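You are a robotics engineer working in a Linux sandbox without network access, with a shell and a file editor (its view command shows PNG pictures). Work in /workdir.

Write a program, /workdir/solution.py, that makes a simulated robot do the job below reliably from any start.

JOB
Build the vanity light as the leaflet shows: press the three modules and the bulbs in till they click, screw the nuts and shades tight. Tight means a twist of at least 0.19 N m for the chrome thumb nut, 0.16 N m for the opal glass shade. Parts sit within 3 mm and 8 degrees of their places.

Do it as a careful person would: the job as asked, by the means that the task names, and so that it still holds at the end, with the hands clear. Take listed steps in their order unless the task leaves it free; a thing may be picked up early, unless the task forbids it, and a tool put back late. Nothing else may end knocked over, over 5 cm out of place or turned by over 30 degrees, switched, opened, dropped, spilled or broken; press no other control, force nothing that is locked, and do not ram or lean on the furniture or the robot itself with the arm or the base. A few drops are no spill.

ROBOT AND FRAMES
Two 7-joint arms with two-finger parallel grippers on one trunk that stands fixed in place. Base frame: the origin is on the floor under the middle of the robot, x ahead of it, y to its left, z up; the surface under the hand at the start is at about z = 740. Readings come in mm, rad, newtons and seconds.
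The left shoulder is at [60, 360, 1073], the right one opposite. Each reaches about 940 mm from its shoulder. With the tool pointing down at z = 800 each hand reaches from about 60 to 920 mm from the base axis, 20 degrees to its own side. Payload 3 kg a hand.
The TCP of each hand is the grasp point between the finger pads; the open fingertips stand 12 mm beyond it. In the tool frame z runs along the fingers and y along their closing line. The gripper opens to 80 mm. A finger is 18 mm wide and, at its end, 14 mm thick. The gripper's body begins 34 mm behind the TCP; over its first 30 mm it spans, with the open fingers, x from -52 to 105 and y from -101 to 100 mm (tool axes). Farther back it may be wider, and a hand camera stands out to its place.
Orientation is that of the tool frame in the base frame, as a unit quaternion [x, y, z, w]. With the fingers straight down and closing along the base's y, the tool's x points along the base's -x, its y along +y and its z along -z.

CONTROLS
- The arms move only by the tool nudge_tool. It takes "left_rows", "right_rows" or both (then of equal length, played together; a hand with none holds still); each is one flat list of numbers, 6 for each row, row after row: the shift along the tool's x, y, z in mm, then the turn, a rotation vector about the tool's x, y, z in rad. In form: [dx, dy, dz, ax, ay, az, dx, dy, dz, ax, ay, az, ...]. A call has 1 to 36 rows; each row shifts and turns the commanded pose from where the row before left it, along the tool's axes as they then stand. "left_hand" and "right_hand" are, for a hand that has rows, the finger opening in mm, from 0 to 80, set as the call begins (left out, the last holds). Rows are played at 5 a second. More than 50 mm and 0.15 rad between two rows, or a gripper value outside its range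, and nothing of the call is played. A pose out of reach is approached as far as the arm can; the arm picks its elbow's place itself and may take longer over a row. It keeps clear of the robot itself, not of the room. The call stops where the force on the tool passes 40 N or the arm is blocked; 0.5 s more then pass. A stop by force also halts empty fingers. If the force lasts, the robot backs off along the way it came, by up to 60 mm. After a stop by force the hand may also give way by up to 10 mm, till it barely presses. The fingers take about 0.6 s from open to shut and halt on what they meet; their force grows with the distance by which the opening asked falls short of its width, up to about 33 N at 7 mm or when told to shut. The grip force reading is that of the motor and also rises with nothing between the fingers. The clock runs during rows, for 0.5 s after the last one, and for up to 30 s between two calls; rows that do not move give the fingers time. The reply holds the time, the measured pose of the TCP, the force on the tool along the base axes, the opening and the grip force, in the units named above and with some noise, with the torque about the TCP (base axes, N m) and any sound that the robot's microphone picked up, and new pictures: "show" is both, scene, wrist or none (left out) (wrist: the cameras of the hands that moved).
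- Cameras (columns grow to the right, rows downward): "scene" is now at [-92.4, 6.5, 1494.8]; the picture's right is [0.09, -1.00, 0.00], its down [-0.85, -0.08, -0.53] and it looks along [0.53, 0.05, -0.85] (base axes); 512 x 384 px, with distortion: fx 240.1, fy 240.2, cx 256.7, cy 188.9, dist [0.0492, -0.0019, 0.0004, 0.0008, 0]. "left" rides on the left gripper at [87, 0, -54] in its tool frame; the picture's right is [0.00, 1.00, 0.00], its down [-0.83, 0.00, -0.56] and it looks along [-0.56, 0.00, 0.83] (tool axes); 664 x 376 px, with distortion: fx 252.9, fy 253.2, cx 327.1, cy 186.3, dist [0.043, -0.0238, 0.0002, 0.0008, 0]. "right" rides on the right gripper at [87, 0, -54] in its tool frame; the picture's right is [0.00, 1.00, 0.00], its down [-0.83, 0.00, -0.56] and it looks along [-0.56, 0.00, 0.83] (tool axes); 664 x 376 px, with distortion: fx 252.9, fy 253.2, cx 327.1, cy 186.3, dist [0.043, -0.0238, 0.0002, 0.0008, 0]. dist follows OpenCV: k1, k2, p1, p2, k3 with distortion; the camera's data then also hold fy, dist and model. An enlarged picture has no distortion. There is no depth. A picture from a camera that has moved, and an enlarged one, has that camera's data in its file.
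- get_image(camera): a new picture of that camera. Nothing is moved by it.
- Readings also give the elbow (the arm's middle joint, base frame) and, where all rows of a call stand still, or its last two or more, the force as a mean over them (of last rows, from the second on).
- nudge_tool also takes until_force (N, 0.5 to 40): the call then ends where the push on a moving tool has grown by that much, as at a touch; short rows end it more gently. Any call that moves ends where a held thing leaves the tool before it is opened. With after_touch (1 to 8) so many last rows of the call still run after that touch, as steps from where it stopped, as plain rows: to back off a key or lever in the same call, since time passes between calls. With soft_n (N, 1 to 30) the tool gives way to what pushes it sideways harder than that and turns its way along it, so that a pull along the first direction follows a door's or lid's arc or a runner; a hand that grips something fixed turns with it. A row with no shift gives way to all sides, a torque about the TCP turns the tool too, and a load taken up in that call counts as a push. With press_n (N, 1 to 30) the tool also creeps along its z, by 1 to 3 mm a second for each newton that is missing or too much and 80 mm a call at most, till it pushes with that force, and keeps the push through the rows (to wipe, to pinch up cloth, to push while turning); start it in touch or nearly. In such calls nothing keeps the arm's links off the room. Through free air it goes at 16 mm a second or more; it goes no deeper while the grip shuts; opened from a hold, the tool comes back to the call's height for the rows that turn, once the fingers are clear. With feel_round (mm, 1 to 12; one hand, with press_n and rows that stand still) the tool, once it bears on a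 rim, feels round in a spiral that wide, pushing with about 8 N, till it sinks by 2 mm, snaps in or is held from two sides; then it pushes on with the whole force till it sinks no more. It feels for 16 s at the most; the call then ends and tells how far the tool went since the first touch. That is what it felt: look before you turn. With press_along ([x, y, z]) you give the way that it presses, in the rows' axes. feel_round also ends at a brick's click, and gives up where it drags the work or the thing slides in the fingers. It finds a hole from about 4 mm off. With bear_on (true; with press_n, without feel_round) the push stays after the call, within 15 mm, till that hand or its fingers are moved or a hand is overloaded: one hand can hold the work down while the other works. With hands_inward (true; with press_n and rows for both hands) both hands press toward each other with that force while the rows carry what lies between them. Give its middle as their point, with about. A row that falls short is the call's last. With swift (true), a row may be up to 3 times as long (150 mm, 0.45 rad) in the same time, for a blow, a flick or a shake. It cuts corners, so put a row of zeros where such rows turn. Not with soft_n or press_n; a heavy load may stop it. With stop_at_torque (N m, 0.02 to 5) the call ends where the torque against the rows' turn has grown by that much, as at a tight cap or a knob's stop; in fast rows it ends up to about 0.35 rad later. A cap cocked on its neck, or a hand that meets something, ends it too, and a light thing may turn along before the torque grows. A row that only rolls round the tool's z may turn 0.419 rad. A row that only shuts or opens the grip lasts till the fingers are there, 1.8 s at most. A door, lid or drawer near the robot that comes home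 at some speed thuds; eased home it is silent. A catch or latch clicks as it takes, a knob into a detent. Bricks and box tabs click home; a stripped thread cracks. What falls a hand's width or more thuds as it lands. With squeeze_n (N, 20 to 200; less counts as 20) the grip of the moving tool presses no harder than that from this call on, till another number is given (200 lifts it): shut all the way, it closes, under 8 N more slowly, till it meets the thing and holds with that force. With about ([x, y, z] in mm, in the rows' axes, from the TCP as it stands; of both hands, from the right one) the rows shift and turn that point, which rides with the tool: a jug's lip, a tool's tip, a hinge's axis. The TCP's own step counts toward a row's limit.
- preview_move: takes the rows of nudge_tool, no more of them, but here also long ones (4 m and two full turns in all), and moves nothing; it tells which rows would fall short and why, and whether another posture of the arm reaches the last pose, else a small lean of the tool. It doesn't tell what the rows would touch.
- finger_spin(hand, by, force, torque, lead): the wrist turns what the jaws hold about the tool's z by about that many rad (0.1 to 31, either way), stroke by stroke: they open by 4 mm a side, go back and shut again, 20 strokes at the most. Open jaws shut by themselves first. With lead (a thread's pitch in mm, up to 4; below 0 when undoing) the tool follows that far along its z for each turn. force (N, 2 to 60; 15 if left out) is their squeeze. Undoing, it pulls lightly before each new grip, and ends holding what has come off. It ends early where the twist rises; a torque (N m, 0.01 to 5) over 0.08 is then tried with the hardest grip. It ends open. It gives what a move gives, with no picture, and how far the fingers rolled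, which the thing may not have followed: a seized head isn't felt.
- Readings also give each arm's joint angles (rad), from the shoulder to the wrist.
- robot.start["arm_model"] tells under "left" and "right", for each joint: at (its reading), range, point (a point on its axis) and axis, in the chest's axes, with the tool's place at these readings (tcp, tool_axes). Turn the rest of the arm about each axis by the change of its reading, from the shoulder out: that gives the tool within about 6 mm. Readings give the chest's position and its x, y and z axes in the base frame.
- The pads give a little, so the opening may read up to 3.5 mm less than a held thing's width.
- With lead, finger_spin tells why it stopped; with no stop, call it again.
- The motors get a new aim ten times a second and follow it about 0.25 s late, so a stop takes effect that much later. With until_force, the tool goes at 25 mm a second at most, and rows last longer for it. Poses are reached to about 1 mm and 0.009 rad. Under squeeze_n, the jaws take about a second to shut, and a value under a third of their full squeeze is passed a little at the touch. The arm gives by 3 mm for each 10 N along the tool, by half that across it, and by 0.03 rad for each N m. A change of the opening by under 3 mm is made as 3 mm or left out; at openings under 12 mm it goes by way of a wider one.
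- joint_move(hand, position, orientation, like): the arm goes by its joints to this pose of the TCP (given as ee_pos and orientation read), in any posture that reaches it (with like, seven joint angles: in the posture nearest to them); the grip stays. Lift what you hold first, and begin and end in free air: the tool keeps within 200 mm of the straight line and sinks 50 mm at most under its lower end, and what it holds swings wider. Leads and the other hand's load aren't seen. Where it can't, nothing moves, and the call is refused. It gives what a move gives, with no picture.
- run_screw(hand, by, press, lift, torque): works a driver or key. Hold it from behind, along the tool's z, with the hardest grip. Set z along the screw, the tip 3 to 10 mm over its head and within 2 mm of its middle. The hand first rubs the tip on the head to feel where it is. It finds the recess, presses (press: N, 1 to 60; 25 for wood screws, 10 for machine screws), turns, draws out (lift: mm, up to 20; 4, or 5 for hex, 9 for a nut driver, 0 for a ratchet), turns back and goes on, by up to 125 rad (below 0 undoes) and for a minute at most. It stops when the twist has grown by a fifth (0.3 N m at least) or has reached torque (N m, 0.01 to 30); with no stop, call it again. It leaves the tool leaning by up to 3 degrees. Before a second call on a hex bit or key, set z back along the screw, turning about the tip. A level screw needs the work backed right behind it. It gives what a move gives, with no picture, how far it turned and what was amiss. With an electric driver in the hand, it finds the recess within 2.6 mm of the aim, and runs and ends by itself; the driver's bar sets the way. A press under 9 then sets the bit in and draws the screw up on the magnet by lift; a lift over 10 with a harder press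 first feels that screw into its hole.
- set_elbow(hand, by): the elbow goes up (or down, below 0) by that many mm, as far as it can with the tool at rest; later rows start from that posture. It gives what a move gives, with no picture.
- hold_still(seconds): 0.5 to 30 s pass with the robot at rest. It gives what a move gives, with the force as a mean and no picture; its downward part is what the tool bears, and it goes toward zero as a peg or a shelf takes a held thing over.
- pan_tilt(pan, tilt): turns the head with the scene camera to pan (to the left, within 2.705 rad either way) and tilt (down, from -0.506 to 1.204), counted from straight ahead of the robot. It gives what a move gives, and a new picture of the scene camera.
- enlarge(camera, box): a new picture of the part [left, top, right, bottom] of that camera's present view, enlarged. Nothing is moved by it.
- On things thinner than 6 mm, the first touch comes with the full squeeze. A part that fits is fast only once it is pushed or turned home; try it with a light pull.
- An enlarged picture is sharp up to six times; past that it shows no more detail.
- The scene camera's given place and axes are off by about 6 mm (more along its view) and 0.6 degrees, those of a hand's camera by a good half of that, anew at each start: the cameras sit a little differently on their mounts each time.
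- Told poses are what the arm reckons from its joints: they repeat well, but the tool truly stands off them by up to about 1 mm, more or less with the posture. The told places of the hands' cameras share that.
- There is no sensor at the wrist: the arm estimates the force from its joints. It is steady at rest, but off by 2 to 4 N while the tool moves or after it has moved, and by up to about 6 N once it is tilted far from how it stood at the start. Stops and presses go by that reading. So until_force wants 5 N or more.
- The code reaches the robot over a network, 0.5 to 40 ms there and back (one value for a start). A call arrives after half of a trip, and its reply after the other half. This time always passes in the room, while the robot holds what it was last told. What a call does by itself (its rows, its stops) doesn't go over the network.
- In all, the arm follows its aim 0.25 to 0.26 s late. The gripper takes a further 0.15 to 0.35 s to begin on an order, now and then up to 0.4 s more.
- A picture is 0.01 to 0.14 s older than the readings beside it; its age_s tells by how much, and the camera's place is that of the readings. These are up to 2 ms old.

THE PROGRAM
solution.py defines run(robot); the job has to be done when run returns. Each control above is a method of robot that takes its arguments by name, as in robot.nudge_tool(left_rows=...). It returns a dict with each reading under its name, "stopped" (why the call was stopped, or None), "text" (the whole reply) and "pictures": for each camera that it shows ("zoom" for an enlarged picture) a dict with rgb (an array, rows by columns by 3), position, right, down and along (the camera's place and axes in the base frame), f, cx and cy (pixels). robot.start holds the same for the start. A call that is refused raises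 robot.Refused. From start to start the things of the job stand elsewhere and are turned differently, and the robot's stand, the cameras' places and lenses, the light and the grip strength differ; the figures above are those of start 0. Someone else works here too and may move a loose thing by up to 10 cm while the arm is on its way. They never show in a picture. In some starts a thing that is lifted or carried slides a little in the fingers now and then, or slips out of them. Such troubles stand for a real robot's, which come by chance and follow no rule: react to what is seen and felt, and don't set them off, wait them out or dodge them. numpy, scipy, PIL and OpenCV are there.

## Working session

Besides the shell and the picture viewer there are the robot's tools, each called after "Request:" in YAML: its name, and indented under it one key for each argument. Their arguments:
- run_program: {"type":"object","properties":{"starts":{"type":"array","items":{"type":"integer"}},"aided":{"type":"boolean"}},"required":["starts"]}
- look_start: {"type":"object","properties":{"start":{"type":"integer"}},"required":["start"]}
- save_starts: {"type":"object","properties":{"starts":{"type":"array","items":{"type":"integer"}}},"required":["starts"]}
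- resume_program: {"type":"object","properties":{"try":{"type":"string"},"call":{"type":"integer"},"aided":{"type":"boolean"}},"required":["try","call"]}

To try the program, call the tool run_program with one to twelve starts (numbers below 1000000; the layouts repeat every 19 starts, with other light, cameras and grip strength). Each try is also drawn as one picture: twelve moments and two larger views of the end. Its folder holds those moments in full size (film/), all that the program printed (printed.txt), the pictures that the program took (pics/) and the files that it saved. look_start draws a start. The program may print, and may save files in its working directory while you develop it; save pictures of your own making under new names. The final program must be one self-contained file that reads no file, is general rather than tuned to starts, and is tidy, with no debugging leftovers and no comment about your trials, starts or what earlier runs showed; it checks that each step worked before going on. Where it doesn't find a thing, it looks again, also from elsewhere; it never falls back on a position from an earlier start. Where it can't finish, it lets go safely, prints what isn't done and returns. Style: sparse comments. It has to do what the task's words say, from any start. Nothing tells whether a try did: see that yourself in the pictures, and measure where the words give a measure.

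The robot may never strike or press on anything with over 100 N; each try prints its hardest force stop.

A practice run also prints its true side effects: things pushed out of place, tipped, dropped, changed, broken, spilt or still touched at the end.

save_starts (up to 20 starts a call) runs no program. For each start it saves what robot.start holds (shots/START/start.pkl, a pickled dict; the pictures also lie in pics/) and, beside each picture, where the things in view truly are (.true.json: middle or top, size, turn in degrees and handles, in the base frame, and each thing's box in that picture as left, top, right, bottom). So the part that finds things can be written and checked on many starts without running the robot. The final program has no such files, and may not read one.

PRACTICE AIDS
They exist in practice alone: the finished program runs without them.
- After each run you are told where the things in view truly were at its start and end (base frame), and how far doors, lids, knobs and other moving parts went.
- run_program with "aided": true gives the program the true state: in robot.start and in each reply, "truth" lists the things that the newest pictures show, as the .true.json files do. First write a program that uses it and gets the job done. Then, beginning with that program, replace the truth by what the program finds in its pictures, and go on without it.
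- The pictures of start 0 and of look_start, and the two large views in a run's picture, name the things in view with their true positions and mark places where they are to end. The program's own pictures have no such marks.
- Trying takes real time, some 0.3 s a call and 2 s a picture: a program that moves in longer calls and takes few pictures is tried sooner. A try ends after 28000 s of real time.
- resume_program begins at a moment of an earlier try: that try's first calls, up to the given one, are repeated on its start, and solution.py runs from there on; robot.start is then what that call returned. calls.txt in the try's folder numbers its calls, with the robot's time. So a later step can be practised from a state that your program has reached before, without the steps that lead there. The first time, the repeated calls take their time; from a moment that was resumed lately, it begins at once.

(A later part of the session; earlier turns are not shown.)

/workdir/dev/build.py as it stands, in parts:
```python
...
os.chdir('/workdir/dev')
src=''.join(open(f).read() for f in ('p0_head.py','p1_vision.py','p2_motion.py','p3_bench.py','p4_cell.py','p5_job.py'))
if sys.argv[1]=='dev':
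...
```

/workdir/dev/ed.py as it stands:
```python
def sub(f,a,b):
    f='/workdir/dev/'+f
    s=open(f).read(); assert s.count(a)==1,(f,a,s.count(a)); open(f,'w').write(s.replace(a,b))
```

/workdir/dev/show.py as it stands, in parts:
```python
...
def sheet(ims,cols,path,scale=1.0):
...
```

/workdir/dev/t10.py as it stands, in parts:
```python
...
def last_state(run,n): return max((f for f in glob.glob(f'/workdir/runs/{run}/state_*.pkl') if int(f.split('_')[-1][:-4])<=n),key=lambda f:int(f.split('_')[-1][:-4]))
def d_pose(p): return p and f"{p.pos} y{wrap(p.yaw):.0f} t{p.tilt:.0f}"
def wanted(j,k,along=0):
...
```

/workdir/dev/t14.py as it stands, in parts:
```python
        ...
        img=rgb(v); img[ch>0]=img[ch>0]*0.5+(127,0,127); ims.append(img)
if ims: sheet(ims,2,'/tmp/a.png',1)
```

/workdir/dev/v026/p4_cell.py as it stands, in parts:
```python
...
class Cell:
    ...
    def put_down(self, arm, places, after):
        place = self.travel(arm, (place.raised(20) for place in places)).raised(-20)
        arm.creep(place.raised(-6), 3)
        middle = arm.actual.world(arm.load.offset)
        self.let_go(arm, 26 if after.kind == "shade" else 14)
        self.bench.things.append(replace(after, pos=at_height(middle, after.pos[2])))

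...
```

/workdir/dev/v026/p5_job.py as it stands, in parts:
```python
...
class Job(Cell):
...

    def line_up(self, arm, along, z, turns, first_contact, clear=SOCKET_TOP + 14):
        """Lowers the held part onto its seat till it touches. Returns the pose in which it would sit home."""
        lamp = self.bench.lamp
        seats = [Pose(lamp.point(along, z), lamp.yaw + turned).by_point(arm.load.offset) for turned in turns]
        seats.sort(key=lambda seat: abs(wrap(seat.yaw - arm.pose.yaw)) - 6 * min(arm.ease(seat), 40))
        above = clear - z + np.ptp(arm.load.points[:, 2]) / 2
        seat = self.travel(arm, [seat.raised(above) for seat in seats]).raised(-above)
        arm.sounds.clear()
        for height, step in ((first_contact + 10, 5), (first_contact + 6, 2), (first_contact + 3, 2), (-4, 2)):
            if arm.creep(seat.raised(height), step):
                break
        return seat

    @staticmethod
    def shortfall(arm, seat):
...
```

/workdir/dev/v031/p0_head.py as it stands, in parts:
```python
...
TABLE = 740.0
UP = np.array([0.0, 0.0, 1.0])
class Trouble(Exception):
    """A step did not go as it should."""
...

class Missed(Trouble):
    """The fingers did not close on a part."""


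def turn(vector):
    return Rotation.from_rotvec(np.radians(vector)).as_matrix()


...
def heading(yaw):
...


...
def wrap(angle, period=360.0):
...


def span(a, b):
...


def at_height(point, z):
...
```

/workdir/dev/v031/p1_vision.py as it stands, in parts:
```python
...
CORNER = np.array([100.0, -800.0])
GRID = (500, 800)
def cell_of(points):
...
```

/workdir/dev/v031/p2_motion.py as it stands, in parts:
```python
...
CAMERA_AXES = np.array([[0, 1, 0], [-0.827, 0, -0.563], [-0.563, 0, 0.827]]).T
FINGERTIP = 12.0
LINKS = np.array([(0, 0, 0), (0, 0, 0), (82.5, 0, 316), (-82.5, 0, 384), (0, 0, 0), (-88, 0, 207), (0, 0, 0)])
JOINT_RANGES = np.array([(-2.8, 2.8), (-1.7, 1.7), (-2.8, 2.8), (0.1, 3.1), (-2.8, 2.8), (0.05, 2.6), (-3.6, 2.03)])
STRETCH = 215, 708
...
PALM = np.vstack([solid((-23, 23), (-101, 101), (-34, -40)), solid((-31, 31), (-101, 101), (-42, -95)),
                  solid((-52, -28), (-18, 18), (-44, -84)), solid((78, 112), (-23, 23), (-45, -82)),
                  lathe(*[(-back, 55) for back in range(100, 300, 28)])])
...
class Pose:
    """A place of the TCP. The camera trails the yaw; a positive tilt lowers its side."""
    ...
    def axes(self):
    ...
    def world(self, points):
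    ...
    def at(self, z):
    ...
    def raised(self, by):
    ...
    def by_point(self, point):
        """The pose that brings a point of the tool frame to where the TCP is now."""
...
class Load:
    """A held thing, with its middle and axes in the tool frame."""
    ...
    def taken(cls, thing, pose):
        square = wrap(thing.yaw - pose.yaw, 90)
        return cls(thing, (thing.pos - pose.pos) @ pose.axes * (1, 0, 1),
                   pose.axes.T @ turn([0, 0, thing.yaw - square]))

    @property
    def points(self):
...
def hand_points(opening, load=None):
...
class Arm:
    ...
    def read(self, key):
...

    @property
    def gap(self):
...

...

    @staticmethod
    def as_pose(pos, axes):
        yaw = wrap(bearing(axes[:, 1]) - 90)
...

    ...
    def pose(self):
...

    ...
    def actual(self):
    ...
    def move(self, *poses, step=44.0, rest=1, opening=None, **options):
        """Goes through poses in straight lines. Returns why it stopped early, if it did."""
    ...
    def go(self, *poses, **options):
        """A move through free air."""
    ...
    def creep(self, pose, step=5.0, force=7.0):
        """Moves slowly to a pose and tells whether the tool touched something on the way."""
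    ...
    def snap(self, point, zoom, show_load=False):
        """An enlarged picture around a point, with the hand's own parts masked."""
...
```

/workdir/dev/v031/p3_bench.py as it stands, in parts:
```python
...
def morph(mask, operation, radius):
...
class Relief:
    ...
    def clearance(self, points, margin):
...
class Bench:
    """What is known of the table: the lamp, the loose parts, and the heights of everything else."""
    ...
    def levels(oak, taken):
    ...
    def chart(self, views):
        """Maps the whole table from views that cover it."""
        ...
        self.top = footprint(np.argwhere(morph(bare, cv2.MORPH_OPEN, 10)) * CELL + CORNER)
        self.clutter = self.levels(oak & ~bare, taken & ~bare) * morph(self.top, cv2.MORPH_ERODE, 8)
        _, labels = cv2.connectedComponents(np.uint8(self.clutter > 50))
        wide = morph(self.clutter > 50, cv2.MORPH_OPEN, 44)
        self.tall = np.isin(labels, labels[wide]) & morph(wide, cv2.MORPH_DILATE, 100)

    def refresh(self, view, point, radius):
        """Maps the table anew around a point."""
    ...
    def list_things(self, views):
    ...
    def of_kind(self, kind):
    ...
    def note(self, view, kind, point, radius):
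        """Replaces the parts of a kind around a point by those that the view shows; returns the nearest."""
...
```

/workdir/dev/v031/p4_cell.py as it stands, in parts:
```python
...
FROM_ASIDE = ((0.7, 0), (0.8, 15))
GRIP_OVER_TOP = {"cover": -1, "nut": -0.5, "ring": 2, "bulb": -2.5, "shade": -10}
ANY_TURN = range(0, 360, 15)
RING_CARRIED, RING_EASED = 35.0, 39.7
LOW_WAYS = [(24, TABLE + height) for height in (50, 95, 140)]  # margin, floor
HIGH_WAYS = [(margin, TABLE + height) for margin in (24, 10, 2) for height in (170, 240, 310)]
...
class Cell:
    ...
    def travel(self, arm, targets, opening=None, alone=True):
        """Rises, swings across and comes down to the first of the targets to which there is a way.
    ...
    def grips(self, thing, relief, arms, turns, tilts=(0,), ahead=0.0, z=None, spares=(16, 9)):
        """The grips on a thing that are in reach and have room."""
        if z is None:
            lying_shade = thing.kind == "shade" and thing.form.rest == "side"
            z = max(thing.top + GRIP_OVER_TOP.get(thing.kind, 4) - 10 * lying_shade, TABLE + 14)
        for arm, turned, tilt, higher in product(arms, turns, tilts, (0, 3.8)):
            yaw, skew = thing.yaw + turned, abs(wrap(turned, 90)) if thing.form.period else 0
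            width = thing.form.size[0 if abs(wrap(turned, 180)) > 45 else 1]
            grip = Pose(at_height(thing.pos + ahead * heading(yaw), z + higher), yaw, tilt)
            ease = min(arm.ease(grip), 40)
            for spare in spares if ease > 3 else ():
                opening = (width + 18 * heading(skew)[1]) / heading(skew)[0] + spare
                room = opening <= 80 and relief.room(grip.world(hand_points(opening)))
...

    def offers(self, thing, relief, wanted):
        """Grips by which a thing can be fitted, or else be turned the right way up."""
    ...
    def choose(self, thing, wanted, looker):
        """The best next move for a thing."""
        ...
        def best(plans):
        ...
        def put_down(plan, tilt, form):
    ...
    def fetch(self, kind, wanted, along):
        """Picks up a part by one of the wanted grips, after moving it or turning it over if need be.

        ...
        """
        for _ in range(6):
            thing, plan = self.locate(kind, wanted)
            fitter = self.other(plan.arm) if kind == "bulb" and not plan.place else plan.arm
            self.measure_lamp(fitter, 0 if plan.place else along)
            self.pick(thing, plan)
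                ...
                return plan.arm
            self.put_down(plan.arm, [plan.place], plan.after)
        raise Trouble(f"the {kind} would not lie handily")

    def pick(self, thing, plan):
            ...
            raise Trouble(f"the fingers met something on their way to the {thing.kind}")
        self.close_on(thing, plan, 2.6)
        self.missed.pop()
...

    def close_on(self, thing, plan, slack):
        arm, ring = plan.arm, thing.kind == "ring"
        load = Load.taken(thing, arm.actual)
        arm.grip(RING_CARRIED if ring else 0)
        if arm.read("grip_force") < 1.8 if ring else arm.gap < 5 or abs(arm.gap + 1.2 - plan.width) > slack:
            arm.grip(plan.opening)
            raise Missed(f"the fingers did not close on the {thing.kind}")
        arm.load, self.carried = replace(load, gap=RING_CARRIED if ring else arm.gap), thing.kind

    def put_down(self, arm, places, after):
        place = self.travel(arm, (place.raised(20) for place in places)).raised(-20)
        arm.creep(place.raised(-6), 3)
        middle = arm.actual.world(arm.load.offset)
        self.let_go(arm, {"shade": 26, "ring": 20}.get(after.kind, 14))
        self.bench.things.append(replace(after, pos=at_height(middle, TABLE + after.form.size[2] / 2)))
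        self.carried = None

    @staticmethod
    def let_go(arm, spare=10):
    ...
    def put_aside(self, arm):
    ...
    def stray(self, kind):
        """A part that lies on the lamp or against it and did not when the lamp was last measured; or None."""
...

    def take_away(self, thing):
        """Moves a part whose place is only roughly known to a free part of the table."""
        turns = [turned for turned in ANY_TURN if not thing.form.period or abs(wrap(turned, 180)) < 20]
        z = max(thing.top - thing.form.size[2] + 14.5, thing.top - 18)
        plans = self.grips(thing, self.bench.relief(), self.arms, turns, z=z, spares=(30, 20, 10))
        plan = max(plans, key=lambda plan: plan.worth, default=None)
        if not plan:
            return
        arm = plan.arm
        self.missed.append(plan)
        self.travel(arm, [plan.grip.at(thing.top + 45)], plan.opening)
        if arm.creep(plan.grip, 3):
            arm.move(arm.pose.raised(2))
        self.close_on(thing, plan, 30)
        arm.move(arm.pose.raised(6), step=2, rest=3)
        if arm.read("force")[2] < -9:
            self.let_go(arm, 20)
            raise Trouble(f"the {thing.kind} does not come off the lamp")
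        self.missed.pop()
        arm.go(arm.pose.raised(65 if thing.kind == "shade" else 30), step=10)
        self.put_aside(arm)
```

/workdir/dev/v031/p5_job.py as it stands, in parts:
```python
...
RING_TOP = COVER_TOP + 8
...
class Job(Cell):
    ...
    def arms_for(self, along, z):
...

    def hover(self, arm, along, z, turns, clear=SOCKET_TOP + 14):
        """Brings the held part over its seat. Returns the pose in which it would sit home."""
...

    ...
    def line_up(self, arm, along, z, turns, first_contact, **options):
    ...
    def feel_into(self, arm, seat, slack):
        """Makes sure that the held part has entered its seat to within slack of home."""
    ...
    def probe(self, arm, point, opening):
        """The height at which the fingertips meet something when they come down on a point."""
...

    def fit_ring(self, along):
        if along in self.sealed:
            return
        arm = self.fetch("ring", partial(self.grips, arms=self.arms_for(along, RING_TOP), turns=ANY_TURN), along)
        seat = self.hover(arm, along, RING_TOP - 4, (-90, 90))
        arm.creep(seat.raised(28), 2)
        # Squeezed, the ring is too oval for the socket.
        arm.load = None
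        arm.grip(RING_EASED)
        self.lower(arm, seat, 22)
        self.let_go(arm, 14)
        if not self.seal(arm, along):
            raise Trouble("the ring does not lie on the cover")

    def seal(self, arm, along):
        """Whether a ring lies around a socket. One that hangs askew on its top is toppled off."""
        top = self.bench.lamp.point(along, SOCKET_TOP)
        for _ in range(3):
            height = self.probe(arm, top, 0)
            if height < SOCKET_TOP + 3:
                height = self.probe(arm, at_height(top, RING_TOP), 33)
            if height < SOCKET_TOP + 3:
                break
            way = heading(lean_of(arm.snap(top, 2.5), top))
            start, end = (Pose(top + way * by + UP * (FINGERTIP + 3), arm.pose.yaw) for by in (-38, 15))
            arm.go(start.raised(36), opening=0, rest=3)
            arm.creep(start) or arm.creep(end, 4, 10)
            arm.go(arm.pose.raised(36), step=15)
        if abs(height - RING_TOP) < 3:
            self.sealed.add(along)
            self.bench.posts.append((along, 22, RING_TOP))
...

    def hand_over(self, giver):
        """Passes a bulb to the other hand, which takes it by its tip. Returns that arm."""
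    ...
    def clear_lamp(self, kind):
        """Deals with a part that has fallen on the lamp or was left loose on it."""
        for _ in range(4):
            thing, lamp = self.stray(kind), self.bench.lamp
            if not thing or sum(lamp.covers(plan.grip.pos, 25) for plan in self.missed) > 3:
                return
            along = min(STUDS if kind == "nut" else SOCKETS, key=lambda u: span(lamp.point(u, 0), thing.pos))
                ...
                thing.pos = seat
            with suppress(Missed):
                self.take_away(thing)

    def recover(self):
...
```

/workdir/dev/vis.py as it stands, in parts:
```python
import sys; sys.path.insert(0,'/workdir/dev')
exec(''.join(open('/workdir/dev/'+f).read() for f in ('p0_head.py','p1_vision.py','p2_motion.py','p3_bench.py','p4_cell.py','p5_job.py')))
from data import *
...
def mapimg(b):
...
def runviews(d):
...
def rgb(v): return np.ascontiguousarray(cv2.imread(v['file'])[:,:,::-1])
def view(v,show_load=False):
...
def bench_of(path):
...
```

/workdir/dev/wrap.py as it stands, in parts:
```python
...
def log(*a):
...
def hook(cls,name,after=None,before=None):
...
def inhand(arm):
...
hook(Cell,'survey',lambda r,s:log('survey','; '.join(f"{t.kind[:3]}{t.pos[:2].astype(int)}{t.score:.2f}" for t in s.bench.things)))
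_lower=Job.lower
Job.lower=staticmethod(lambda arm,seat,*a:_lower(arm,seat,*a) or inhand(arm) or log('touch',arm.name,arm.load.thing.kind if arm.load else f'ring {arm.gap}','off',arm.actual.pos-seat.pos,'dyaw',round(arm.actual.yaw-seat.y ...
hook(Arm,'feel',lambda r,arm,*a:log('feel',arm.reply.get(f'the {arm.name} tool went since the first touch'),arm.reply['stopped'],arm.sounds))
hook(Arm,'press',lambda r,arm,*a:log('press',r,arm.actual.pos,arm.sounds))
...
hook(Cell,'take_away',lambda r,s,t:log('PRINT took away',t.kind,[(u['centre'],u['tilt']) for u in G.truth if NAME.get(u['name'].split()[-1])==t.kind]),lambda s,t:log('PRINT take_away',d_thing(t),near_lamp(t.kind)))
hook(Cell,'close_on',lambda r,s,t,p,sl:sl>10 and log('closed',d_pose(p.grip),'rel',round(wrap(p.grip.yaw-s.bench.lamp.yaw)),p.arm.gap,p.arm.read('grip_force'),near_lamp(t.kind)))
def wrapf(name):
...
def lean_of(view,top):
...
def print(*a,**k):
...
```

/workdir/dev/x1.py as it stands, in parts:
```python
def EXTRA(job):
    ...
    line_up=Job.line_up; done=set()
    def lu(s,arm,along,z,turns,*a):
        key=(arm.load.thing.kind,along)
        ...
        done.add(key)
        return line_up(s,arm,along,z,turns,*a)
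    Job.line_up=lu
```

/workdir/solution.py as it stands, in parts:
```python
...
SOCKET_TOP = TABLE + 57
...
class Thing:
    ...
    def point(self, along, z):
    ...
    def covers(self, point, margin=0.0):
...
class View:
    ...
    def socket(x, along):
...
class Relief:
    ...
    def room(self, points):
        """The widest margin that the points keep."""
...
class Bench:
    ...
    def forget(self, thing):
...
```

```bash
cd /workdir/dev; cat > e1.py <<'EOF'
from ed import sub
sub('p0_head.py','''class Missed(Trouble):
    """The fingers did not close on a part."""


''','')
sub('p2_motion.py','''FINGERTIP = 12.0
''','''FINGERTIP = 12.0
RING_WALL, WALL_RADIUS, WALL_DEPTH = 10.9, 16.4, 5.5  # as flat fingers meet a ring's wall
''')
sub('p2_motion.py','''        square = wrap(thing.yaw - pose.yaw, 90)
        return cls(thing, (thing.pos - pose.pos) @ pose.axes * (1, 0, 1),
                   pose.axes.T @ turn([0, 0, thing.yaw - square]))
''','''        x, y, z = (thing.pos - pose.pos) @ pose.axes
        by_wall = thing.kind == "ring" and y < -12
        return cls(thing, np.array((0, -WALL_RADIUS, z) if by_wall else (x, 0, z)),
                   pose.axes.T @ turn([0, 0, thing.yaw - wrap(thing.yaw - pose.yaw, 90)]))
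''')
sub('p4_cell.py','''RING_CARRIED, RING_EASED = 35.0, 39.7
''','')
sub('p4_cell.py','''"ring": 2, "bulb"''','''"ring": FINGERTIP - WALL_DEPTH, "bulb"''')
sub('p4_cell.py','''        """The grips on a thing that are in reach and have room."""
        if z is None:
            lying_shade = thing.kind == "shade" and thing.form.rest == "side"
            z = max(thing.top + GRIP_OVER_TOP.get(thing.kind, 4) - 10 * lying_shade, TABLE + 14)
        for arm, turned, tilt, higher in product(arms, turns, tilts, (0, 3.8)):
            yaw, skew = thing.yaw + turned, abs(wrap(turned, 90)) if thing.form.period else 0
            width = thing.form.size[0 if abs(wrap(turned, 180)) > 45 else 1]
            grip = Pose(at_height(thing.pos + ahead * heading(yaw), z + higher), yaw, tilt)
            ease = min(arm.ease(grip), 40)
            for spare in spares if ease > 3 else ():
''','''        """The grips on a thing that are in reach and have room. A ring is taken by its wall, to keep it round."""
        by_wall = thing.kind == "ring" and z is None
        if z is None:
            lying_shade = thing.kind == "shade" and thing.form.rest == "side"
            z = max(thing.top + GRIP_OVER_TOP.get(thing.kind, 4) - 10 * lying_shade, TABLE + 14)
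        spares, tilts, heights = ((8,), (0,), (0,)) if by_wall else (spares, tilts, (0, 3.8))
        for arm, turned, tilt, higher in product(arms, turns, tilts, heights):
            yaw, skew = thing.yaw + turned, abs(wrap(turned, 90)) if thing.form.period else 0
            width = RING_WALL if by_wall else thing.form.size[0 if abs(wrap(turned, 180)) > 45 else 1]
            place = thing.pos + ahead * heading(yaw) + by_wall * WALL_RADIUS * heading(yaw + 90)
            grip = Pose(at_height(place, z + higher), yaw, tilt)
            ease = min(arm.ease(grip), 40)
            for spare in spares if ease > 3 else ():
''')
s=open('p4_cell.py').read()
a=s.index('        self.close_on(thing, plan, 2.6)'); b=s.index('    def put_down(self, arm, places')
s=s[:a]+'''        load = Load.taken(thing, arm.actual)
        arm.grip(0)
        if abs(arm.gap + 1.2 - plan.width) > 2.6:
            arm.grip(plan.opening)
            raise Trouble(f"the fingers did not close on the {thing.kind}")
        arm.load, self.carried = replace(load, gap=arm.gap), thing.kind
        self.missed.pop()
        self.bench.forget(thing)
        arm.go(grip.raised(25), step=12)

'''+s[b:]
a=s.index('    def take_away(')
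s=s[:a]+'''    def take_away(self, thing):
        """Moves a part whose place is only roughly known to a free part of the table. Tells whether it tried."""
        turns = [turned for turned in ANY_TURN if not thing.form.period or abs(wrap(turned, 180)) < 20]
        z, relief = max(thing.top - thing.form.size[2] + 14.5, thing.top - 18), self.bench.relief()
        for ahead, higher in ((0, 0), (7, 8)):
            plans = list(self.grips(thing, relief, self.arms, turns, ahead=ahead, z=z + higher, spares=(30, 20, 10)))
            if plans:
                break
        else:
            return False
        plan = max(plans, key=lambda plan: plan.worth)
        arm = plan.arm
        self.missed.append(plan)
        self.travel(arm, [plan.grip.at(thing.top + 45)], plan.opening)
        if arm.creep(plan.grip, 3):
            arm.move(arm.pose.raised(2))
        load = Load.taken(thing, arm.actual)
        arm.grip(34 if thing.kind == "ring" else 0)
        arm.move(arm.pose.raised(6), step=2, rest=3)
        if arm.gap < 5 or arm.read("force")[2] < -9:
            self.let_go(arm, plan.opening - arm.gap)
        else:
            arm.load = load
            arm.go(arm.pose.raised(65 if thing.kind == "shade" else 30), step=10)
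            self.put_aside(arm)
        return True
'''
open('p4_cell.py','w').write(s)
sub('p4_cell.py','''{"shade": 26, "ring": 20}.get(after.kind, 14))''','''26 if after.kind == "shade" else 14)''')
sub('p4_cell.py','''TABLE + after.form.size[2] / 2)))
        self.carried = None
''','''TABLE + after.form.size[2] / 2)))
''')
sub('p4_cell.py','''            self.put_down(plan.arm, [plan.place], plan.after)
''','''            self.put_down(plan.arm, [plan.place], plan.after)
            self.carried = None
''')
s=open('p5_job.py').read()
a=s.index('    def hover(self'); b=s.index('    @staticmethod\n    def shortfall')
s=s[:a]+'''    def line_up(self, arm, along, z, turns, first_contact, clear=SOCKET_TOP + 14):
        """Lowers the held part onto its seat till it touches. Returns the pose in which it would sit home."""
        lamp = self.bench.lamp
        seats = [Pose(lamp.point(along, z), lamp.yaw + turned).by_point(arm.load.offset) for turned in turns]
        seats.sort(key=lambda seat: abs(wrap(seat.yaw - arm.pose.yaw)) - 6 * min(arm.ease(seat), 40))
        above = clear - z + np.ptp(arm.load.points[:, 2]) / 2
        seat = self.travel(arm, [seat.raised(above) for seat in seats]).raised(-above)
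        arm.sounds.clear()
        for height, step in ((first_contact + 10, 5), (first_contact + 6, 2), (first_contact + 3, 2), (-4, 2)):
            if seat.pos[2] + height < arm.pose.pos[2] and arm.creep(seat.raised(height), step):
                break
        return seat

'''+s[b:]
a=s.index('    def fit_ring(self'); b=s.index('    def hand_over')
s=s[:a]+'''    def fit_ring(self, along):
        if along in self.sealed:
            return
        arm = self.fetch("ring", partial(self.grips, arms=self.arms_for(along, RING_TOP), turns=ANY_TURN), along)
        seat = self.line_up(arm, along, SOCKET_TOP + WALL_DEPTH - 4, (-90, 90), 3)
        if not self.feel_into(arm, seat, 1.4):
            raise Trouble("the ring did not go over the socket")
        self.let_go(arm, 7)
        if not self.seal(arm, along):
            raise Trouble("the ring does not lie on the cover")

    def seal(self, arm, along):
        """Whether a ring lies around a socket. One that hangs askew on its top is toppled off."""
        top = self.bench.lamp.point(along, SOCKET_TOP)
        height = self.probe(arm, top, 0)
        if height < SOCKET_TOP + 3:
            height = self.probe(arm, at_height(top, RING_TOP), 33)
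        if abs(height - RING_TOP) < 2.5:
            self.sealed.add(along)
            self.bench.posts.append((along, 22, RING_TOP))
        elif height > SOCKET_TOP + 3:
            way = heading(lean_of(arm.snap(top, 2.5), top))
            start, end = (Pose(top + way * by + UP * (FINGERTIP + 3), arm.pose.yaw) for by in (-38, 15))
            arm.go(start.raised(36), opening=0, rest=3)
            if not arm.creep(start) and arm.creep(end, 4, 10):
                arm.creep(end.raised(14), 4, 10)
            arm.go(arm.pose.raised(36), step=15)
        return along in self.sealed

'''+s[b:]
open('p5_job.py','w').write(s)
sub('p5_job.py','''        for _ in range(4):
            thing, lamp = self.stray(kind), self.bench.lamp
            if not thing or sum(lamp.covers(plan.grip.pos, 25) for plan in self.missed) > 3:
''','''        for _ in range(6):
            thing, lamp = self.stray(kind), self.bench.lamp
            if not thing or sum(lamp.covers(plan.grip.pos, 25) for plan in self.missed) > 3:
''')
sub('p5_job.py','''            with suppress(Missed):
                self.take_away(thing)
''','''            if not self.take_away(thing):
                return
''')
sub('p5_job.py','''                self.put_aside(arm)
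        if self.carried:''','''                self.put_aside(arm)
                self.carried = None
        if self.carried:''')
s=open('wrap.py').read()
a=s.index('_lower=Job.lower'); b=s.index("hook(Arm,'feel'")
s=s[:a]+"""hook(Job,'line_up',lambda seat,s,arm,*a,**k:inhand(arm) or log('touch',arm.name,arm.load.thing.kind,'off',arm.actual.pos-seat.pos,'dyaw',round(arm.actual.yaw-seat.yaw,2),'yaw',round(seat.yaw)))
"""+s[b:]
a=s.index("hook(Cell,'close_on'"); b=s.index("\n",a)+1
s=s[:a]+s[b:]
open('wrap.py','w').write(s)
sub('x1.py','def lu(s,arm,along,z,turns,*a):','def lu(s,arm,along,z,turns,*a,**k):')
sub('x1.py','return line_up(s,arm,along,z,turns,*a)','return line_up(s,arm,along,z,turns,*a,**k)')
EOF
python3 e1.py; ./build.py dev; python3 -m py_compile ../solution.py; cat t11.py | head -40; cat t10.py | head -30
```

```text
1852 lines
from t10 import *
# plan every thing of a surveyed state
for run in sys.argv[1:]:
  for d in sorted(glob.glob('/workdir/runs/'+run)):
    F=sorted(glob.glob(d+'/state_*.pkl'),key=lambda f:int(f.split('_')[-1][:-4]))
    j=Job(R); b=j.bench=bench_of(F[1]); out=[]; t0=time.time()
    for t in list(b.things):
        if t.kind in MODULES and t.form.rest!='flat': pass
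        for along in ({'nut':STUDS,'bulb':(-150,150),'ring':(-150,150)}.get(t.kind,(0,))):
            try:
                p=j.choose(t,wanted(j,t.kind,along),None)
                if p.room<6 or (p.place and not (t.kind=='shade' and p.grip.tilt in(10,20) )): out.append(f"{t.kind}{t.pos[:2].astype(int)} {p.arm.name[0]} r{p.room} t{p.grip.tilt}"+(' move' if p.place else ''))
            except Trouble as e: out.append(f"!!!{t.kind}{t.pos[:2].astype(int)}")
    print(d[-11:],len(b.things),round(time.time()-t0),sorted(set(out)))
print(j.arms[0].posture(j.arms[0].home))
from vis import *
import time
class R:
    start=pickle.load(open('../shots/0/start.pkl','rb'))
def last_state(run,n): return max((f for f in glob.glob(f'/workdir/runs/{run}/state_*.pkl') if int(f.split('_')[-1][:-4])<=n),key=lambda f:int(f.split('_')[-1][:-4]))
def d_pose(p): return p and f"{p.pos} y{wrap(p.yaw):.0f} t{p.tilt:.0f}"
def wanted(j,k,along=0):
    if k in MODULES: return partial(j.grips,arms=j.arms_for(MODULE_PLACES[k],770),turns=(0,180))
    if k=='cover': return partial(j.grips,arms=j.arms_for(0,776),turns=(0,180))
    if k=='bulb': return partial(j.grips,arms=[j.other(a) for a in j.arms_for(along,835)],turns=(180,),ahead=-8)
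    return partial(j.grips,arms=j.arms_for(along,800),turns=ANY_TURN)
if __name__=='__main__':
  for run,n,k in (('024_start6',311,'ring'),('024_start0',408,'bulb')):
    j=Job(R); b=j.bench=bench_of(last_state(run,n)); V=runviews(run); n=max(m for m in V if m<=n); v=view(V[n]); p=V[n]['point']
    t=b.note(v,k,p,45); b.refresh(v,p,130); t0=time.time(); print(t.pos,t.yaw)
    try: p=j.choose(t,wanted(j,k),j.arms[1]); print(p.arm.name,d_pose(p.grip),p.opening,p.room,d_pose(p.place),time.time()-t0)
    except Trouble as e: print(e,time.time()-t0)
```

```bash
cd /workdir/dev; grep -n -E "PRINT|sight|plan" ../runs/027_start46/log.txt | tail -12 | cut -c1-150; cat > t15.py <<'EOF'
from t10 import *
for run in sys.argv[1:]:
  for d in sorted(glob.glob('/workdir/runs/'+run)):
    F=sorted(glob.glob(d+'/state_*.pkl'),key=lambda f:int(f.split('_')[-1][:-4]))
    j=Job(R); b=j.bench=bench_of(F[min(6,len(F)-1)]); out=[]; t0=time.time()
    for t in b.of_kind('ring'):
        for along in (-150,150):
            try:
                p=j.choose(t,wanted(j,t.kind,along),None)
                out.append(f"{p.arm.name[0]}r{p.room}"+('M' if p.place else ''))
            except Trouble as e: out.append(f"!!!{t.kind}{t.pos[:2].astype(int)}")
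    print(d[-11:],round(time.time()-t0),*out)
EOF
python3 t15.py '026_*' '027_*'
```

```text
926:[851 t1770] PRINT there is no room to grip the shade; trying again
930:[855 t1774] sight left shade side [743.9 214.3 767. ] yaw 60.7 sc 0.86 err [-1.1  0.3  0. ] -0.3
931:[855 t1774] PRINT there is no room to grip the shade; trying again
935:[859 t1778] sight left shade side [743.8 214.2 767. ] yaw 60.7 sc 0.89 err [-1.2  0.2  0. ] -0.3
936:[859 t1778] PRINT there is no room to grip the shade; trying again
940:[863 t1781] sight left shade side [744.  214.3 767. ] yaw 60.7 sc 0.91 err [-1.   0.3  0. ] -0.3
941:[863 t1781] PRINT there is no room to grip the shade; trying again
945:[867 t1785] sight left shade side [743.8 214.3 767. ] yaw 60.7 sc 0.86 err [-1.2  0.3  0. ] -0.3
946:[867 t1785] PRINT there is no room to grip the shade; trying again
950:[871 t1789] sight left shade side [743.8 214.3 767. ] yaw 60.7 sc 0.88 err [-1.2  0.3  0. ] -0.3
951:[871 t1789] PRINT there is no room to grip the shade; trying again
958:[877 t1797] PRINT not fitted: shade
026_start10 0 rr10 rr10 rr10 rr10 lr10M lr10
026_start11 0 !!!ring[794  -9] !!!ring[794  -9] rr2 rr2 rr10 rr10
026_start12 0 lr10 lr10 lr10 lr10 rr10 rr10
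026_start13 0 rr6 rr6 lr10 lr10 lr10 lr10
026_start14 0 rr10 rr10 rr10 rr10 lr10 lr10
026_start15 0 rr10 rr10 lr10 lr10 lr10 lr10
026_start16 0 rr6 rr6 lr10 lr10 rr10 rr10
026_start17 0 lr10 lr10 rr4 rr4 rr6 rr6
026_start18 0 lr10 lr10 lr10 lr10 rr4 lr4
/026_start7 0 lr10 lr10 lr10 lr10 rr10 rr10
/026_start8 0 lr6 lr6 lr10 lr10 rr10 lr10
/026_start9 0 rr10 rr10M lr10 lr10 rr10 lr10
027_start35 0 rr10 rr10 rr6 rr6 lr10 lr10
027_start36 0 lr10 lr10 rr10 rr10 lr10 lr10
027_start37 0 lr10 lr10 lr10 lr10 rr4 lr4
027_start38 0 lr2 lr2 lr2 lr2 rr2 rr2
027_start39 0 rr6 rr6 lr2 lr2 rr2 rr2
027_start40 0 lr10 lr10 lr10 lr10 rr10 rr10M
027_start41 0 lr10 lr10 rr10 rr10 lr10 lr10
027_start42 0 rr10 rr10 rr10 rr10 rr10 rr10
027_start43 0 lr4 lr4 rr10 rr10 lr6 lr6
027_start44 0 rr6 rr6 rr6 rr6 lr10 lr10
027_start45 0 rr10 rr10 lr10 lr10 lr10 lr10
027_start46 0 lr6 lr6 lr10 lr10 rr10 lr10
```

```bash
cd /workdir/dev; cat > t16.py <<'EOF'
from t10 import *
ims=[]
for run in ('026_start11','027_start38','027_start39'):
    d='/workdir/runs/'+run
    F=sorted(glob.glob(d+'/state_*.pkl'),key=lambda f:int(f.split('_')[-1][:-4]))
    j=Job(R); b=j.bench=bench_of(F[6]); 
    for t in b.of_kind('ring'):
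        rel=b.relief(without=t); best=[]
        for yaw in range(0,360,15):
            g=Pose(at_height(t.pos+16.4*heading(yaw+90),t.top+6.5),yaw); P=g.world(hand_points(19)); nP=len(PALM)
            best.append((rel.room(P[:nP]),rel.room(P[nP:]),yaw,round(max(a.ease(g) for a in j.arms))))
        print(run,t.pos,t.form.lift,sorted([x for x in best if x[3]>3],reverse=True)[:5])
    t=b.of_kind('ring')[0]; i,k=cell_of(t.pos).astype(int); im=mapimg(b); i,k=GRID[0]-1-i,GRID[1]-1-k
    ims.append(cv2.resize(im[max(i-70,0):i+70,k-100:k+100],None,fx=2.2,fy=2.2,interpolation=cv2.INTER_NEAREST))
    V=runviews(run); n=min((m for m in V if V[m]['tag'] and V[m]['tag'][-1]=='sight'),key=lambda m:span(V[m]['point'],t.pos)); ims.append(cv2.resize(rgb(V[n]),(440,308)))
sheet(ims[::2]+ims[1::2],3,'/tmp/a.png',1)
EOF
python3 t16.py
```

```text
026_start11 [794.71  -9.14 753.  ] 9 []
026_start11 [790.96 -83.17 753.  ] 9 [(2, 10, 90, 20), (2, 10, 75, 18), (2, 6, 180, 11), (2, 6, 135, 20), (2, 6, 105, 21)]
026_start11 [ 783.85 -155.76  753.  ] 9 [(10, 10, 195, 34), (10, 10, 180, 38), (10, 10, 165, 42), (10, 10, 150, 46), (10, 10, 30, 38)]
027_start38 [640.22 132.87 753.  ] 9 [(2, 6, 270, 88), (2, 6, 105, 40), (2, 6, 90, 37), (2, 4, 330, 83), (2, 4, 285, 87)]
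027_start38 [638.82  59.54 753.  ] 9 [(2, 6, 75, 81), (2, 4, 255, 99), (2, 4, 210, 99), (2, 0, 345, 92), (2, 0, 330, 94)]
027_start38 [637.25 -15.04 753.  ] 9 [(4, 6, 105, 95), (2, 10, 300, 89), (2, 10, 285, 86), (2, 10, 270, 83), (2, 6, 315, 97)]
027_start39 [ 636.19 -100.6   753.  ] 9 [(6, 10, 330, 91), (6, 10, 30, 85), (2, 10, 0, 88), (2, 6, 345, 89), (2, 6, 15, 87)]
027_start39 [632.85  47.44 753.  ] 9 [(2, 10, 90, 96), (2, 6, 105, 98), (2, 4, 330, 94), (2, 4, 315, 95), (2, 4, 75, 93)]
027_start39 [634.46 -26.56 753.  ] 9 [(2, 6, 75, 93), (2, 6, 60, 95), (2, 2, 135, 92), (2, 0, 345, 103), (2, 0, 330, 104)]
```

View /tmp/a.png

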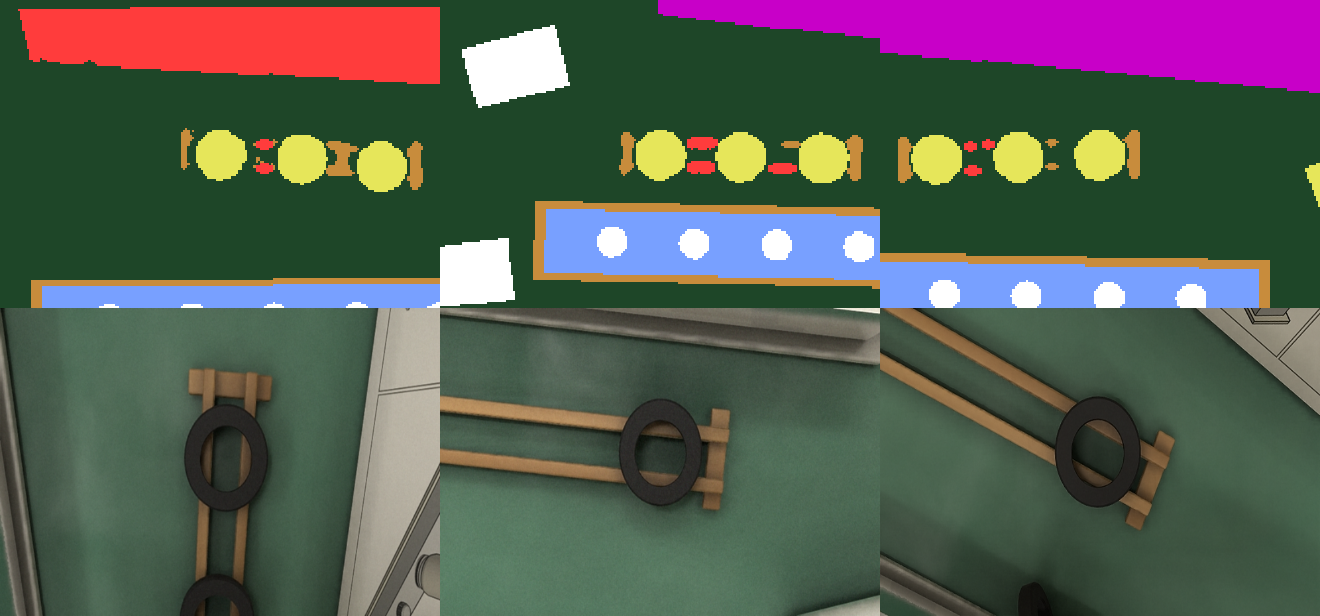

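```bash
cd /workdir/dev; python3 - <<'EOF'
from ed import sub
sub('p4_cell.py','''        spares, tilts, heights = ((8,), (0,), (0,)) if by_wall else (spares, tilts, (0, 3.8))
        for arm, turned, tilt, higher in product(arms, turns, tilts, heights):
''','''        if by_wall:
            spares, tilts = (8,), [tilt for tilt in tilts if abs(tilt) < 20]
        for arm, turned, tilt, higher in product(arms, turns, tilts, (0,) if by_wall else (0, 3.8)):
''')
EOF
python3 t15.py 026_start11; cat > t17.py <<'EOF'
from t10 import *
ims=[]
for d in sorted(glob.glob('/workdir/runs/02[4-7]_*')):
    F=sorted(glob.glob(d+'/state_*.pkl'),key=lambda f:int(f.split('_')[-1][:-4]))
    if len(F)<2: continue
    b=bench_of(F[1]); big=np.argwhere(b.tall)
    print(d[-11:],int(d.split('start')[-1])%19,b.tall.sum()*4//100,len(big) and (big.min(0)*2+CORNER,big.max(0)*2+CORNER),'top to',np.flatnonzero(b.top.any(1))[-1]*2+100)
    if b.tall.sum()<2000: ims.append(cv2.resize(mapimg(b),None,fx=0.8,fy=0.8))
sheet(ims,2,'/tmp/a.png',1)
EOF
python3 t17.py
```

```text
026_start11 0 lr6M lr6M rr2 rr2 rr10 rr10
/024_start0 0 919 (array([ 724., -304.]), array([966., 134.])) top to 976
/024_start2 2 497 (array([ 838., -196.]), array([962., 238.])) top to 972
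/024_start3 3 1002 (array([ 718., -232.]), array([976., 196.])) top to 984
/024_start4 4 970 (array([ 740., -382.]), array([976.,  80.])) top to 984
/024_start5 5 897 (array([ 746., -256.]), array([972., 172.])) top to 980
/024_start6 6 1171 (array([ 654., -356.]), array([972., 130.])) top to 982
/025_start4 4 961 (array([ 742., -382.]), array([976.,  80.])) top to 984
/025_start7 7 1068 (array([ 602., -214.]), array([968., 242.])) top to 976
026_start10 10 519 (array([ 826., -250.]), array([968., 182.])) top to 976
026_start11 11 427 (array([ 856., -266.]), array([968., 162.])) top to 976
026_start12 12 813 (array([ 776., -178.]), array([968., 252.])) top to 976
026_start13 13 1047 (array([ 692., -256.]), array([970., 170.])) top to 978
026_start14 14 892 (array([ 752., -184.]), array([968., 290.])) top to 976
026_start15 15 892 (array([ 754., -274.]), array([968., 146.])) top to 976
026_start16 16 959 (array([ 740., -190.]), array([964., 266.])) top to 972
026_start17 17 1008 (array([ 738., -270.]), array([998., 154.])) top to 1008
026_start18 18 645 (array([ 800., -178.]), array([962., 252.])) top to 970
/026_start7 7 1068 (array([ 602., -214.]), array([968., 242.])) top to 976
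/026_start8 8 626 (array([ 792., -208.]), array([966., 232.])) top to 980
/026_start9 9 602 (array([ 812., -146.]), array([968., 318.])) top to 976
027_start35 16 962 (array([ 742., -184.]), array([970., 262.])) top to 978
027_start36 17 915 (array([ 740., -270.]), array([964., 154.])) top to 974
027_start37 18 679 (array([ 800., -182.]), array([972., 256.])) top to 980
027_start38 0 811 (array([ 724., -304.]), array([932., 160.])) top to 940
027_start39 1 1052 (array([ 694., -328.]), array([966., 134.])) top to 976
027_start40 2 500 (array([ 838., -186.]), array([966., 238.])) top to 974
027_start41 3 963 (array([ 718., -232.]), array([964., 194.])) top to 972
027_start42 4 900 (array([ 738., -382.]), array([962.,  76.])) top to 970
027_start43 5 884 (array([ 746., -254.]), array([970., 174.])) top to 984
027_start44 6 1076 (array([ 654., -354.]), array([970.,  90.])) top to 978
027_start45 7 1073 (array([ 604., -214.]), array([966., 242.])) top to 976
027_start46 8 646 (array([ 792., -210.]), array([968., 230.])) top to 976Traceback (most recent call last):
  File "/workdir/dev/t17.py", line 9, in <module>
    sheet(ims,2,'/tmp/a.png',1)
    ~~~~~^^^^^^^^^^^^^^^^^^^^^^
  File "/workdir/dev/show.py", line 3, in sheet
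    h=max(i.shape[0] for i in ims); w=max(i.shape[1] for i in ims)
ValueError: max() iterable argument is empty
```

```bash
cd /workdir/dev; python3 - <<'EOF'
from ed import sub
sub('p3_bench.py','''        self.clutter = self.levels(oak & ~bare, taken & ~bare) * morph(self.top, cv2.MORPH_ERODE, 8)
        _, labels = cv2.connectedComponents(np.uint8(self.clutter > 50))
        wide = morph(self.clutter > 50, cv2.MORPH_OPEN, 44)
''','''        inner = morph(self.top, cv2.MORPH_ERODE, 8)
        self.clutter = self.levels(oak & ~bare, taken & ~bare) * inner
        unknown, behind = self.clutter > 50, np.maximum.accumulate(inner, 0) & ~inner
        _, labels = cv2.connectedComponents(np.uint8(unknown))
        wide = morph(unknown | behind, cv2.MORPH_OPEN, 44) & morph(unknown, cv2.MORPH_OPEN, 20)
''')
EOF
cat > t18.py <<'EOF'
from t10 import *
ims=[]
for run in sys.argv[1:]:
  for d in sorted(glob.glob('/workdir/runs/'+run)):
    V=runviews(d); O=[n for n in V if V[n]['tag'] and V[n]['tag'][-1]=='overview']; out=[]
    F=sorted(glob.glob(d+'/state_*.pkl'),key=lambda f:int(f.split('_')[-1][:-4]))
    for k in range(0,min(len(O),18),6):
        later=[f for f in F if int(f.split('_')[-1][:-4])>O[k]]
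        b=bench_of(later[0] if later else F[-1]); views=[view(V[n]) for n in O[k:k+6]]
        if k==0: b.wanted=Bench().wanted; b.covered=False
        b.things=[]; b.chart(views); b.list_things(views); b.chart(views); big=np.argwhere(b.tall)
        out.append(f"{b.tall.sum()*4//100}:{len(big) and (big.min(0)*2+CORNER).astype(int)}{len(big) and (big.max(0)*2+CORNER).astype(int)}")
        if k and len(ims)<6: ims.append(cv2.resize(mapimg(b)[40:400],None,fx=0.8,fy=0.8))
    print(d[-11:],*out,flush=True)
sheet(ims,2,'/tmp/a.png',1)
EOF
python3 t18.py 026_start11 027_start40 027_start38 026_start10 027_start46 027_start43
```

```text
026_start11 413:[ 858 -264][966 162] 260:[ 856 -264][928 168]
027_start40 499:[ 840 -186][968 238] 327:[ 838 -184][926 238] 648:[ 838 -224][996 238]
027_start38 921:[ 722 -304][964 138] 832:[ 724 -304][932 566] 1034:[ 724 -304][1004  134]
026_start10 514:[ 826 -248][968 182]
027_start46 648:[ 788 -212][964 232]
027_start43 882:[ 744 -256][966 174] 772:[ 746 -254][928 562] 998:[ 746 -254][1002  174]
```

View /tmp/a.png

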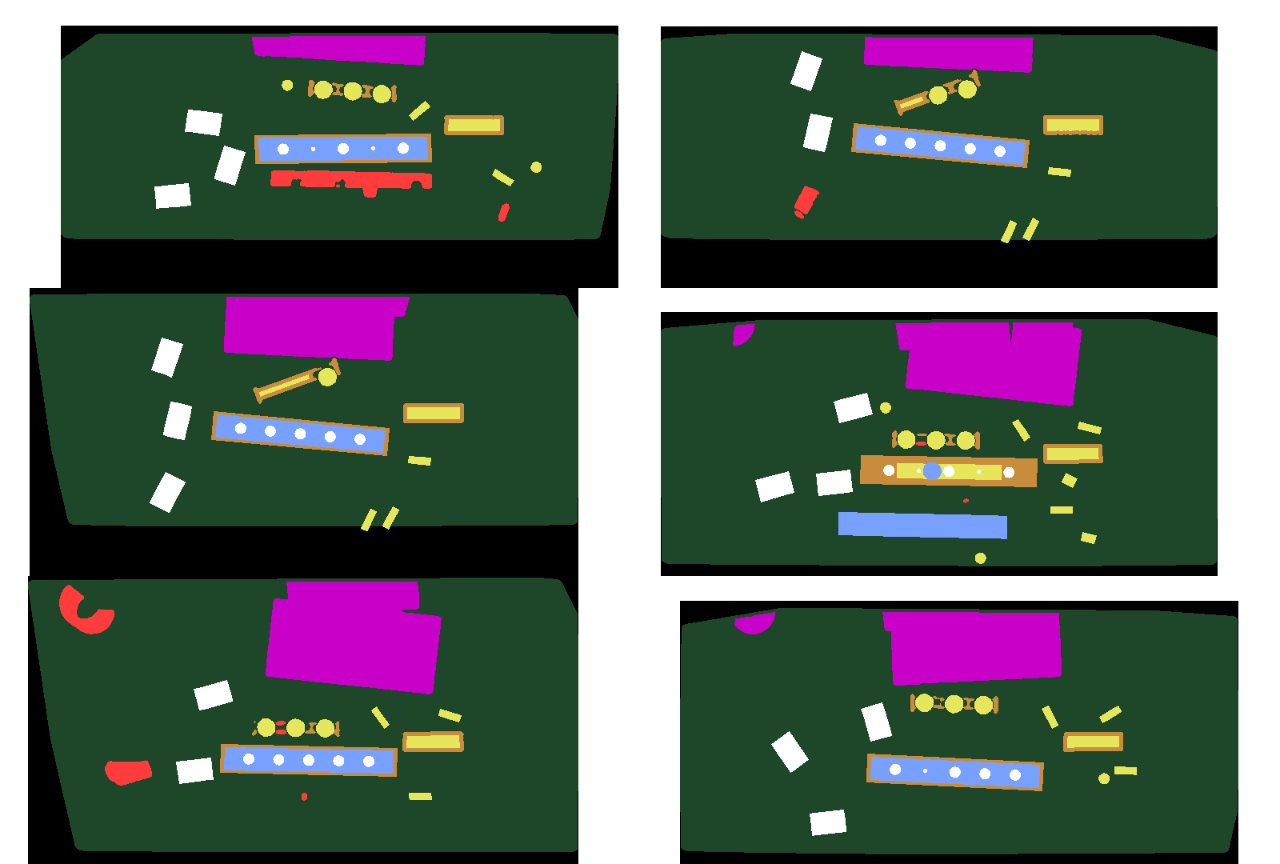

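```bash
cd /workdir/dev; ls ../runs/027_start46/state_*; cat > t19.py <<'EOF'
from t10 import *
run='027_start46'
j=Job(R); b=j.bench=bench_of(last_state(run,900)); V=runviews(run); n=max(m for m in V if m<=851); v=view(V[n]); p=V[n]['point']
t=b.note(v,'shade',p,45); b.refresh(v,p,130); t0=time.time(); print(t.pos,t.yaw)
def travel(arm,ts,op): print('travel',arm.name,d_pose(ts[0]))
j.travel=travel
for a in j.arms: a.creep=lambda pose,*k: print('creep',d_pose(pose))
try: p=j.choose(t,wanted(j,'shade',150),j.arms[0]); print(p.arm.name,d_pose(p.grip),p.opening,p.room,d_pose(p.place),time.time()-t0)
except Trouble as e: print(e,time.time()-t0,t.pos)
sheet([mapimg(b)[40:400,100:600],rgb(V[n])],2,'/tmp/a.png',1)
EOF
python3 t19.py
```

```text
../runs/027_start46/state_0.pkl
../runs/027_start46/state_178.pkl
../runs/027_start46/state_213.pkl
../runs/027_start46/state_242.pkl
../runs/027_start46/state_327.pkl
../runs/027_start46/state_380.pkl
../runs/027_start46/state_412.pkl
../runs/027_start46/state_441.pkl
../runs/027_start46/state_470.pkl
../runs/027_start46/state_531.pkl
../runs/027_start46/state_594.pkl
../runs/027_start46/state_659.pkl
../runs/027_start46/state_747.pkl
../runs/027_start46/state_830.pkl
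../runs/027_start46/state_98.pkl
[743.55 214.44 767.  ] 60.68034869608792
there was no room to grip the shade 0.2407982349395752 [743.55 214.44 767.  ]
```

View /tmp/a.png

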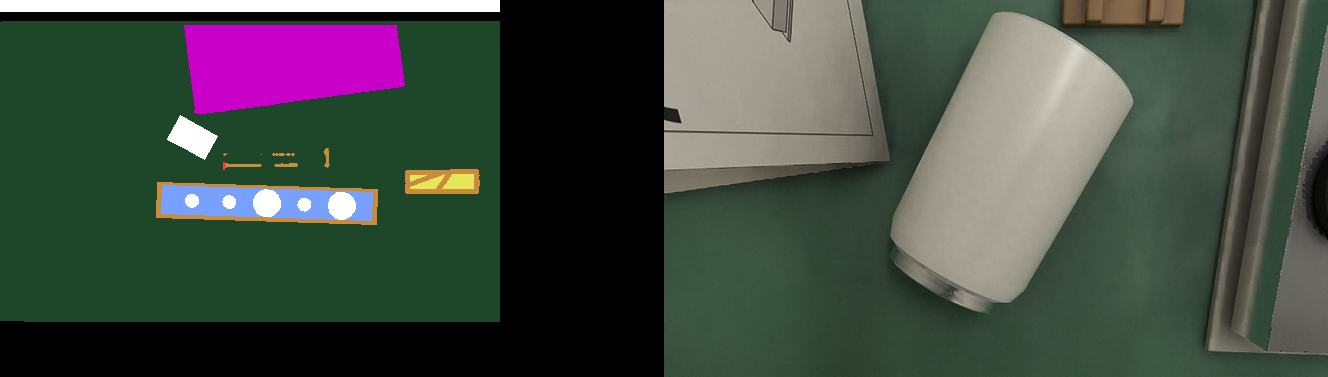

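```bash
cd /workdir/dev; cat > t20.py <<'EOF'
from t10 import *
run='027_start46'
j=Job(R); b=j.bench=bench_of(last_state(run,900)); V=runviews(run); n=max(m for m in V if m<=851); v=view(V[n]); p=V[n]['point']
thing=b.note(v,'shade',p,45); b.refresh(v,p,130); relief=b.relief(without=thing); self=j; w=wanted(j,'shade',150)
fingers, body = hand_points(0), thing.body()
for way, length in product(range(0, 360, 15), (50, 90)):
    step = heading(thing.yaw + way)
    c=min(relief.clearance(body + UP * 6 + step * by, 2) for by in np.arange(25, length + 1, 12))
    behind = at_height(thing.pos - step * (np.max((thing.pos - body) @ step) + 20),TABLE + max(14, thing.form.size[2] / 2 + 6))
    o=[]
    for arm, turned in product(self.arms[:1], range(0, 360, 90)):
        poses = [Pose(behind + step * by, thing.yaw + way + turned) for by in np.linspace(0, length + 8, 5)]
        o.append((min(relief.room(pose.world(fingers)) for pose in poses),round(min(arm.ease(poses[0]), arm.ease(poses[-1])))))
    after=replace(thing, pos=thing.pos + step * length)
    if c>-20 or way in(0,15,30): print(way,length,round(c),o,max([p.room for p in j.offers(after,relief,w)],default=None))
EOF
python3 t20.py
```

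```text
0 50 6 [(0, 88), (0, 28), (0, 88), (0, 88)] None
0 90 6 [(0, 75), (0, 18), (0, 75), (0, 75)] None
15 50 6 [(0, 68), (0, 74), (0, 86), (0, 86)] None
15 90 6 [(0, 68), (0, 64), (0, 85), (0, 85)] None
30 50 6 [(0, 24), (0, 68), (0, 68), (4, 68)] None
30 90 6 [(0, 24), (0, 68), (0, 68), (4, 68)] None
45 50 6 [(0, -18), (0, 52), (0, 52), (0, 52)] None
45 90 6 [(0, -18), (0, 52), (0, 52), (0, 52)] 10
60 50 6 [(0, -52), (0, 42), (0, 42), (0, 42)] 2
60 90 -1 [(0, -52), (0, 42), (0, 42), (0, 42)] None
75 50 6 [(0, -18), (0, 38), (0, 38), (0, 38)] None
90 50 6 [(0, 26), (0, 42), (0, 42), (0, 42)] None
105 50 -1 [(0, 30), (0, 30), (0, 30), (0, 30)] None
120 50 -1 [(0, 24), (0, 24), (0, 24), (0, 24)] None
135 50 -1 [(0, 26), (0, 26), (0, 26), (0, -3)] None
210 50 0 [(0, 89), (4, 89), (0, 43), (0, 89)] None
210 90 0 [(0, 80), (4, 80), (0, 34), (0, 80)] None
345 50 6 [(0, 92), (0, -16), (0, 92), (0, 92)] None
345 90 6 [(0, 70), (0, -24), (0, 70), (0, 70)] None
```

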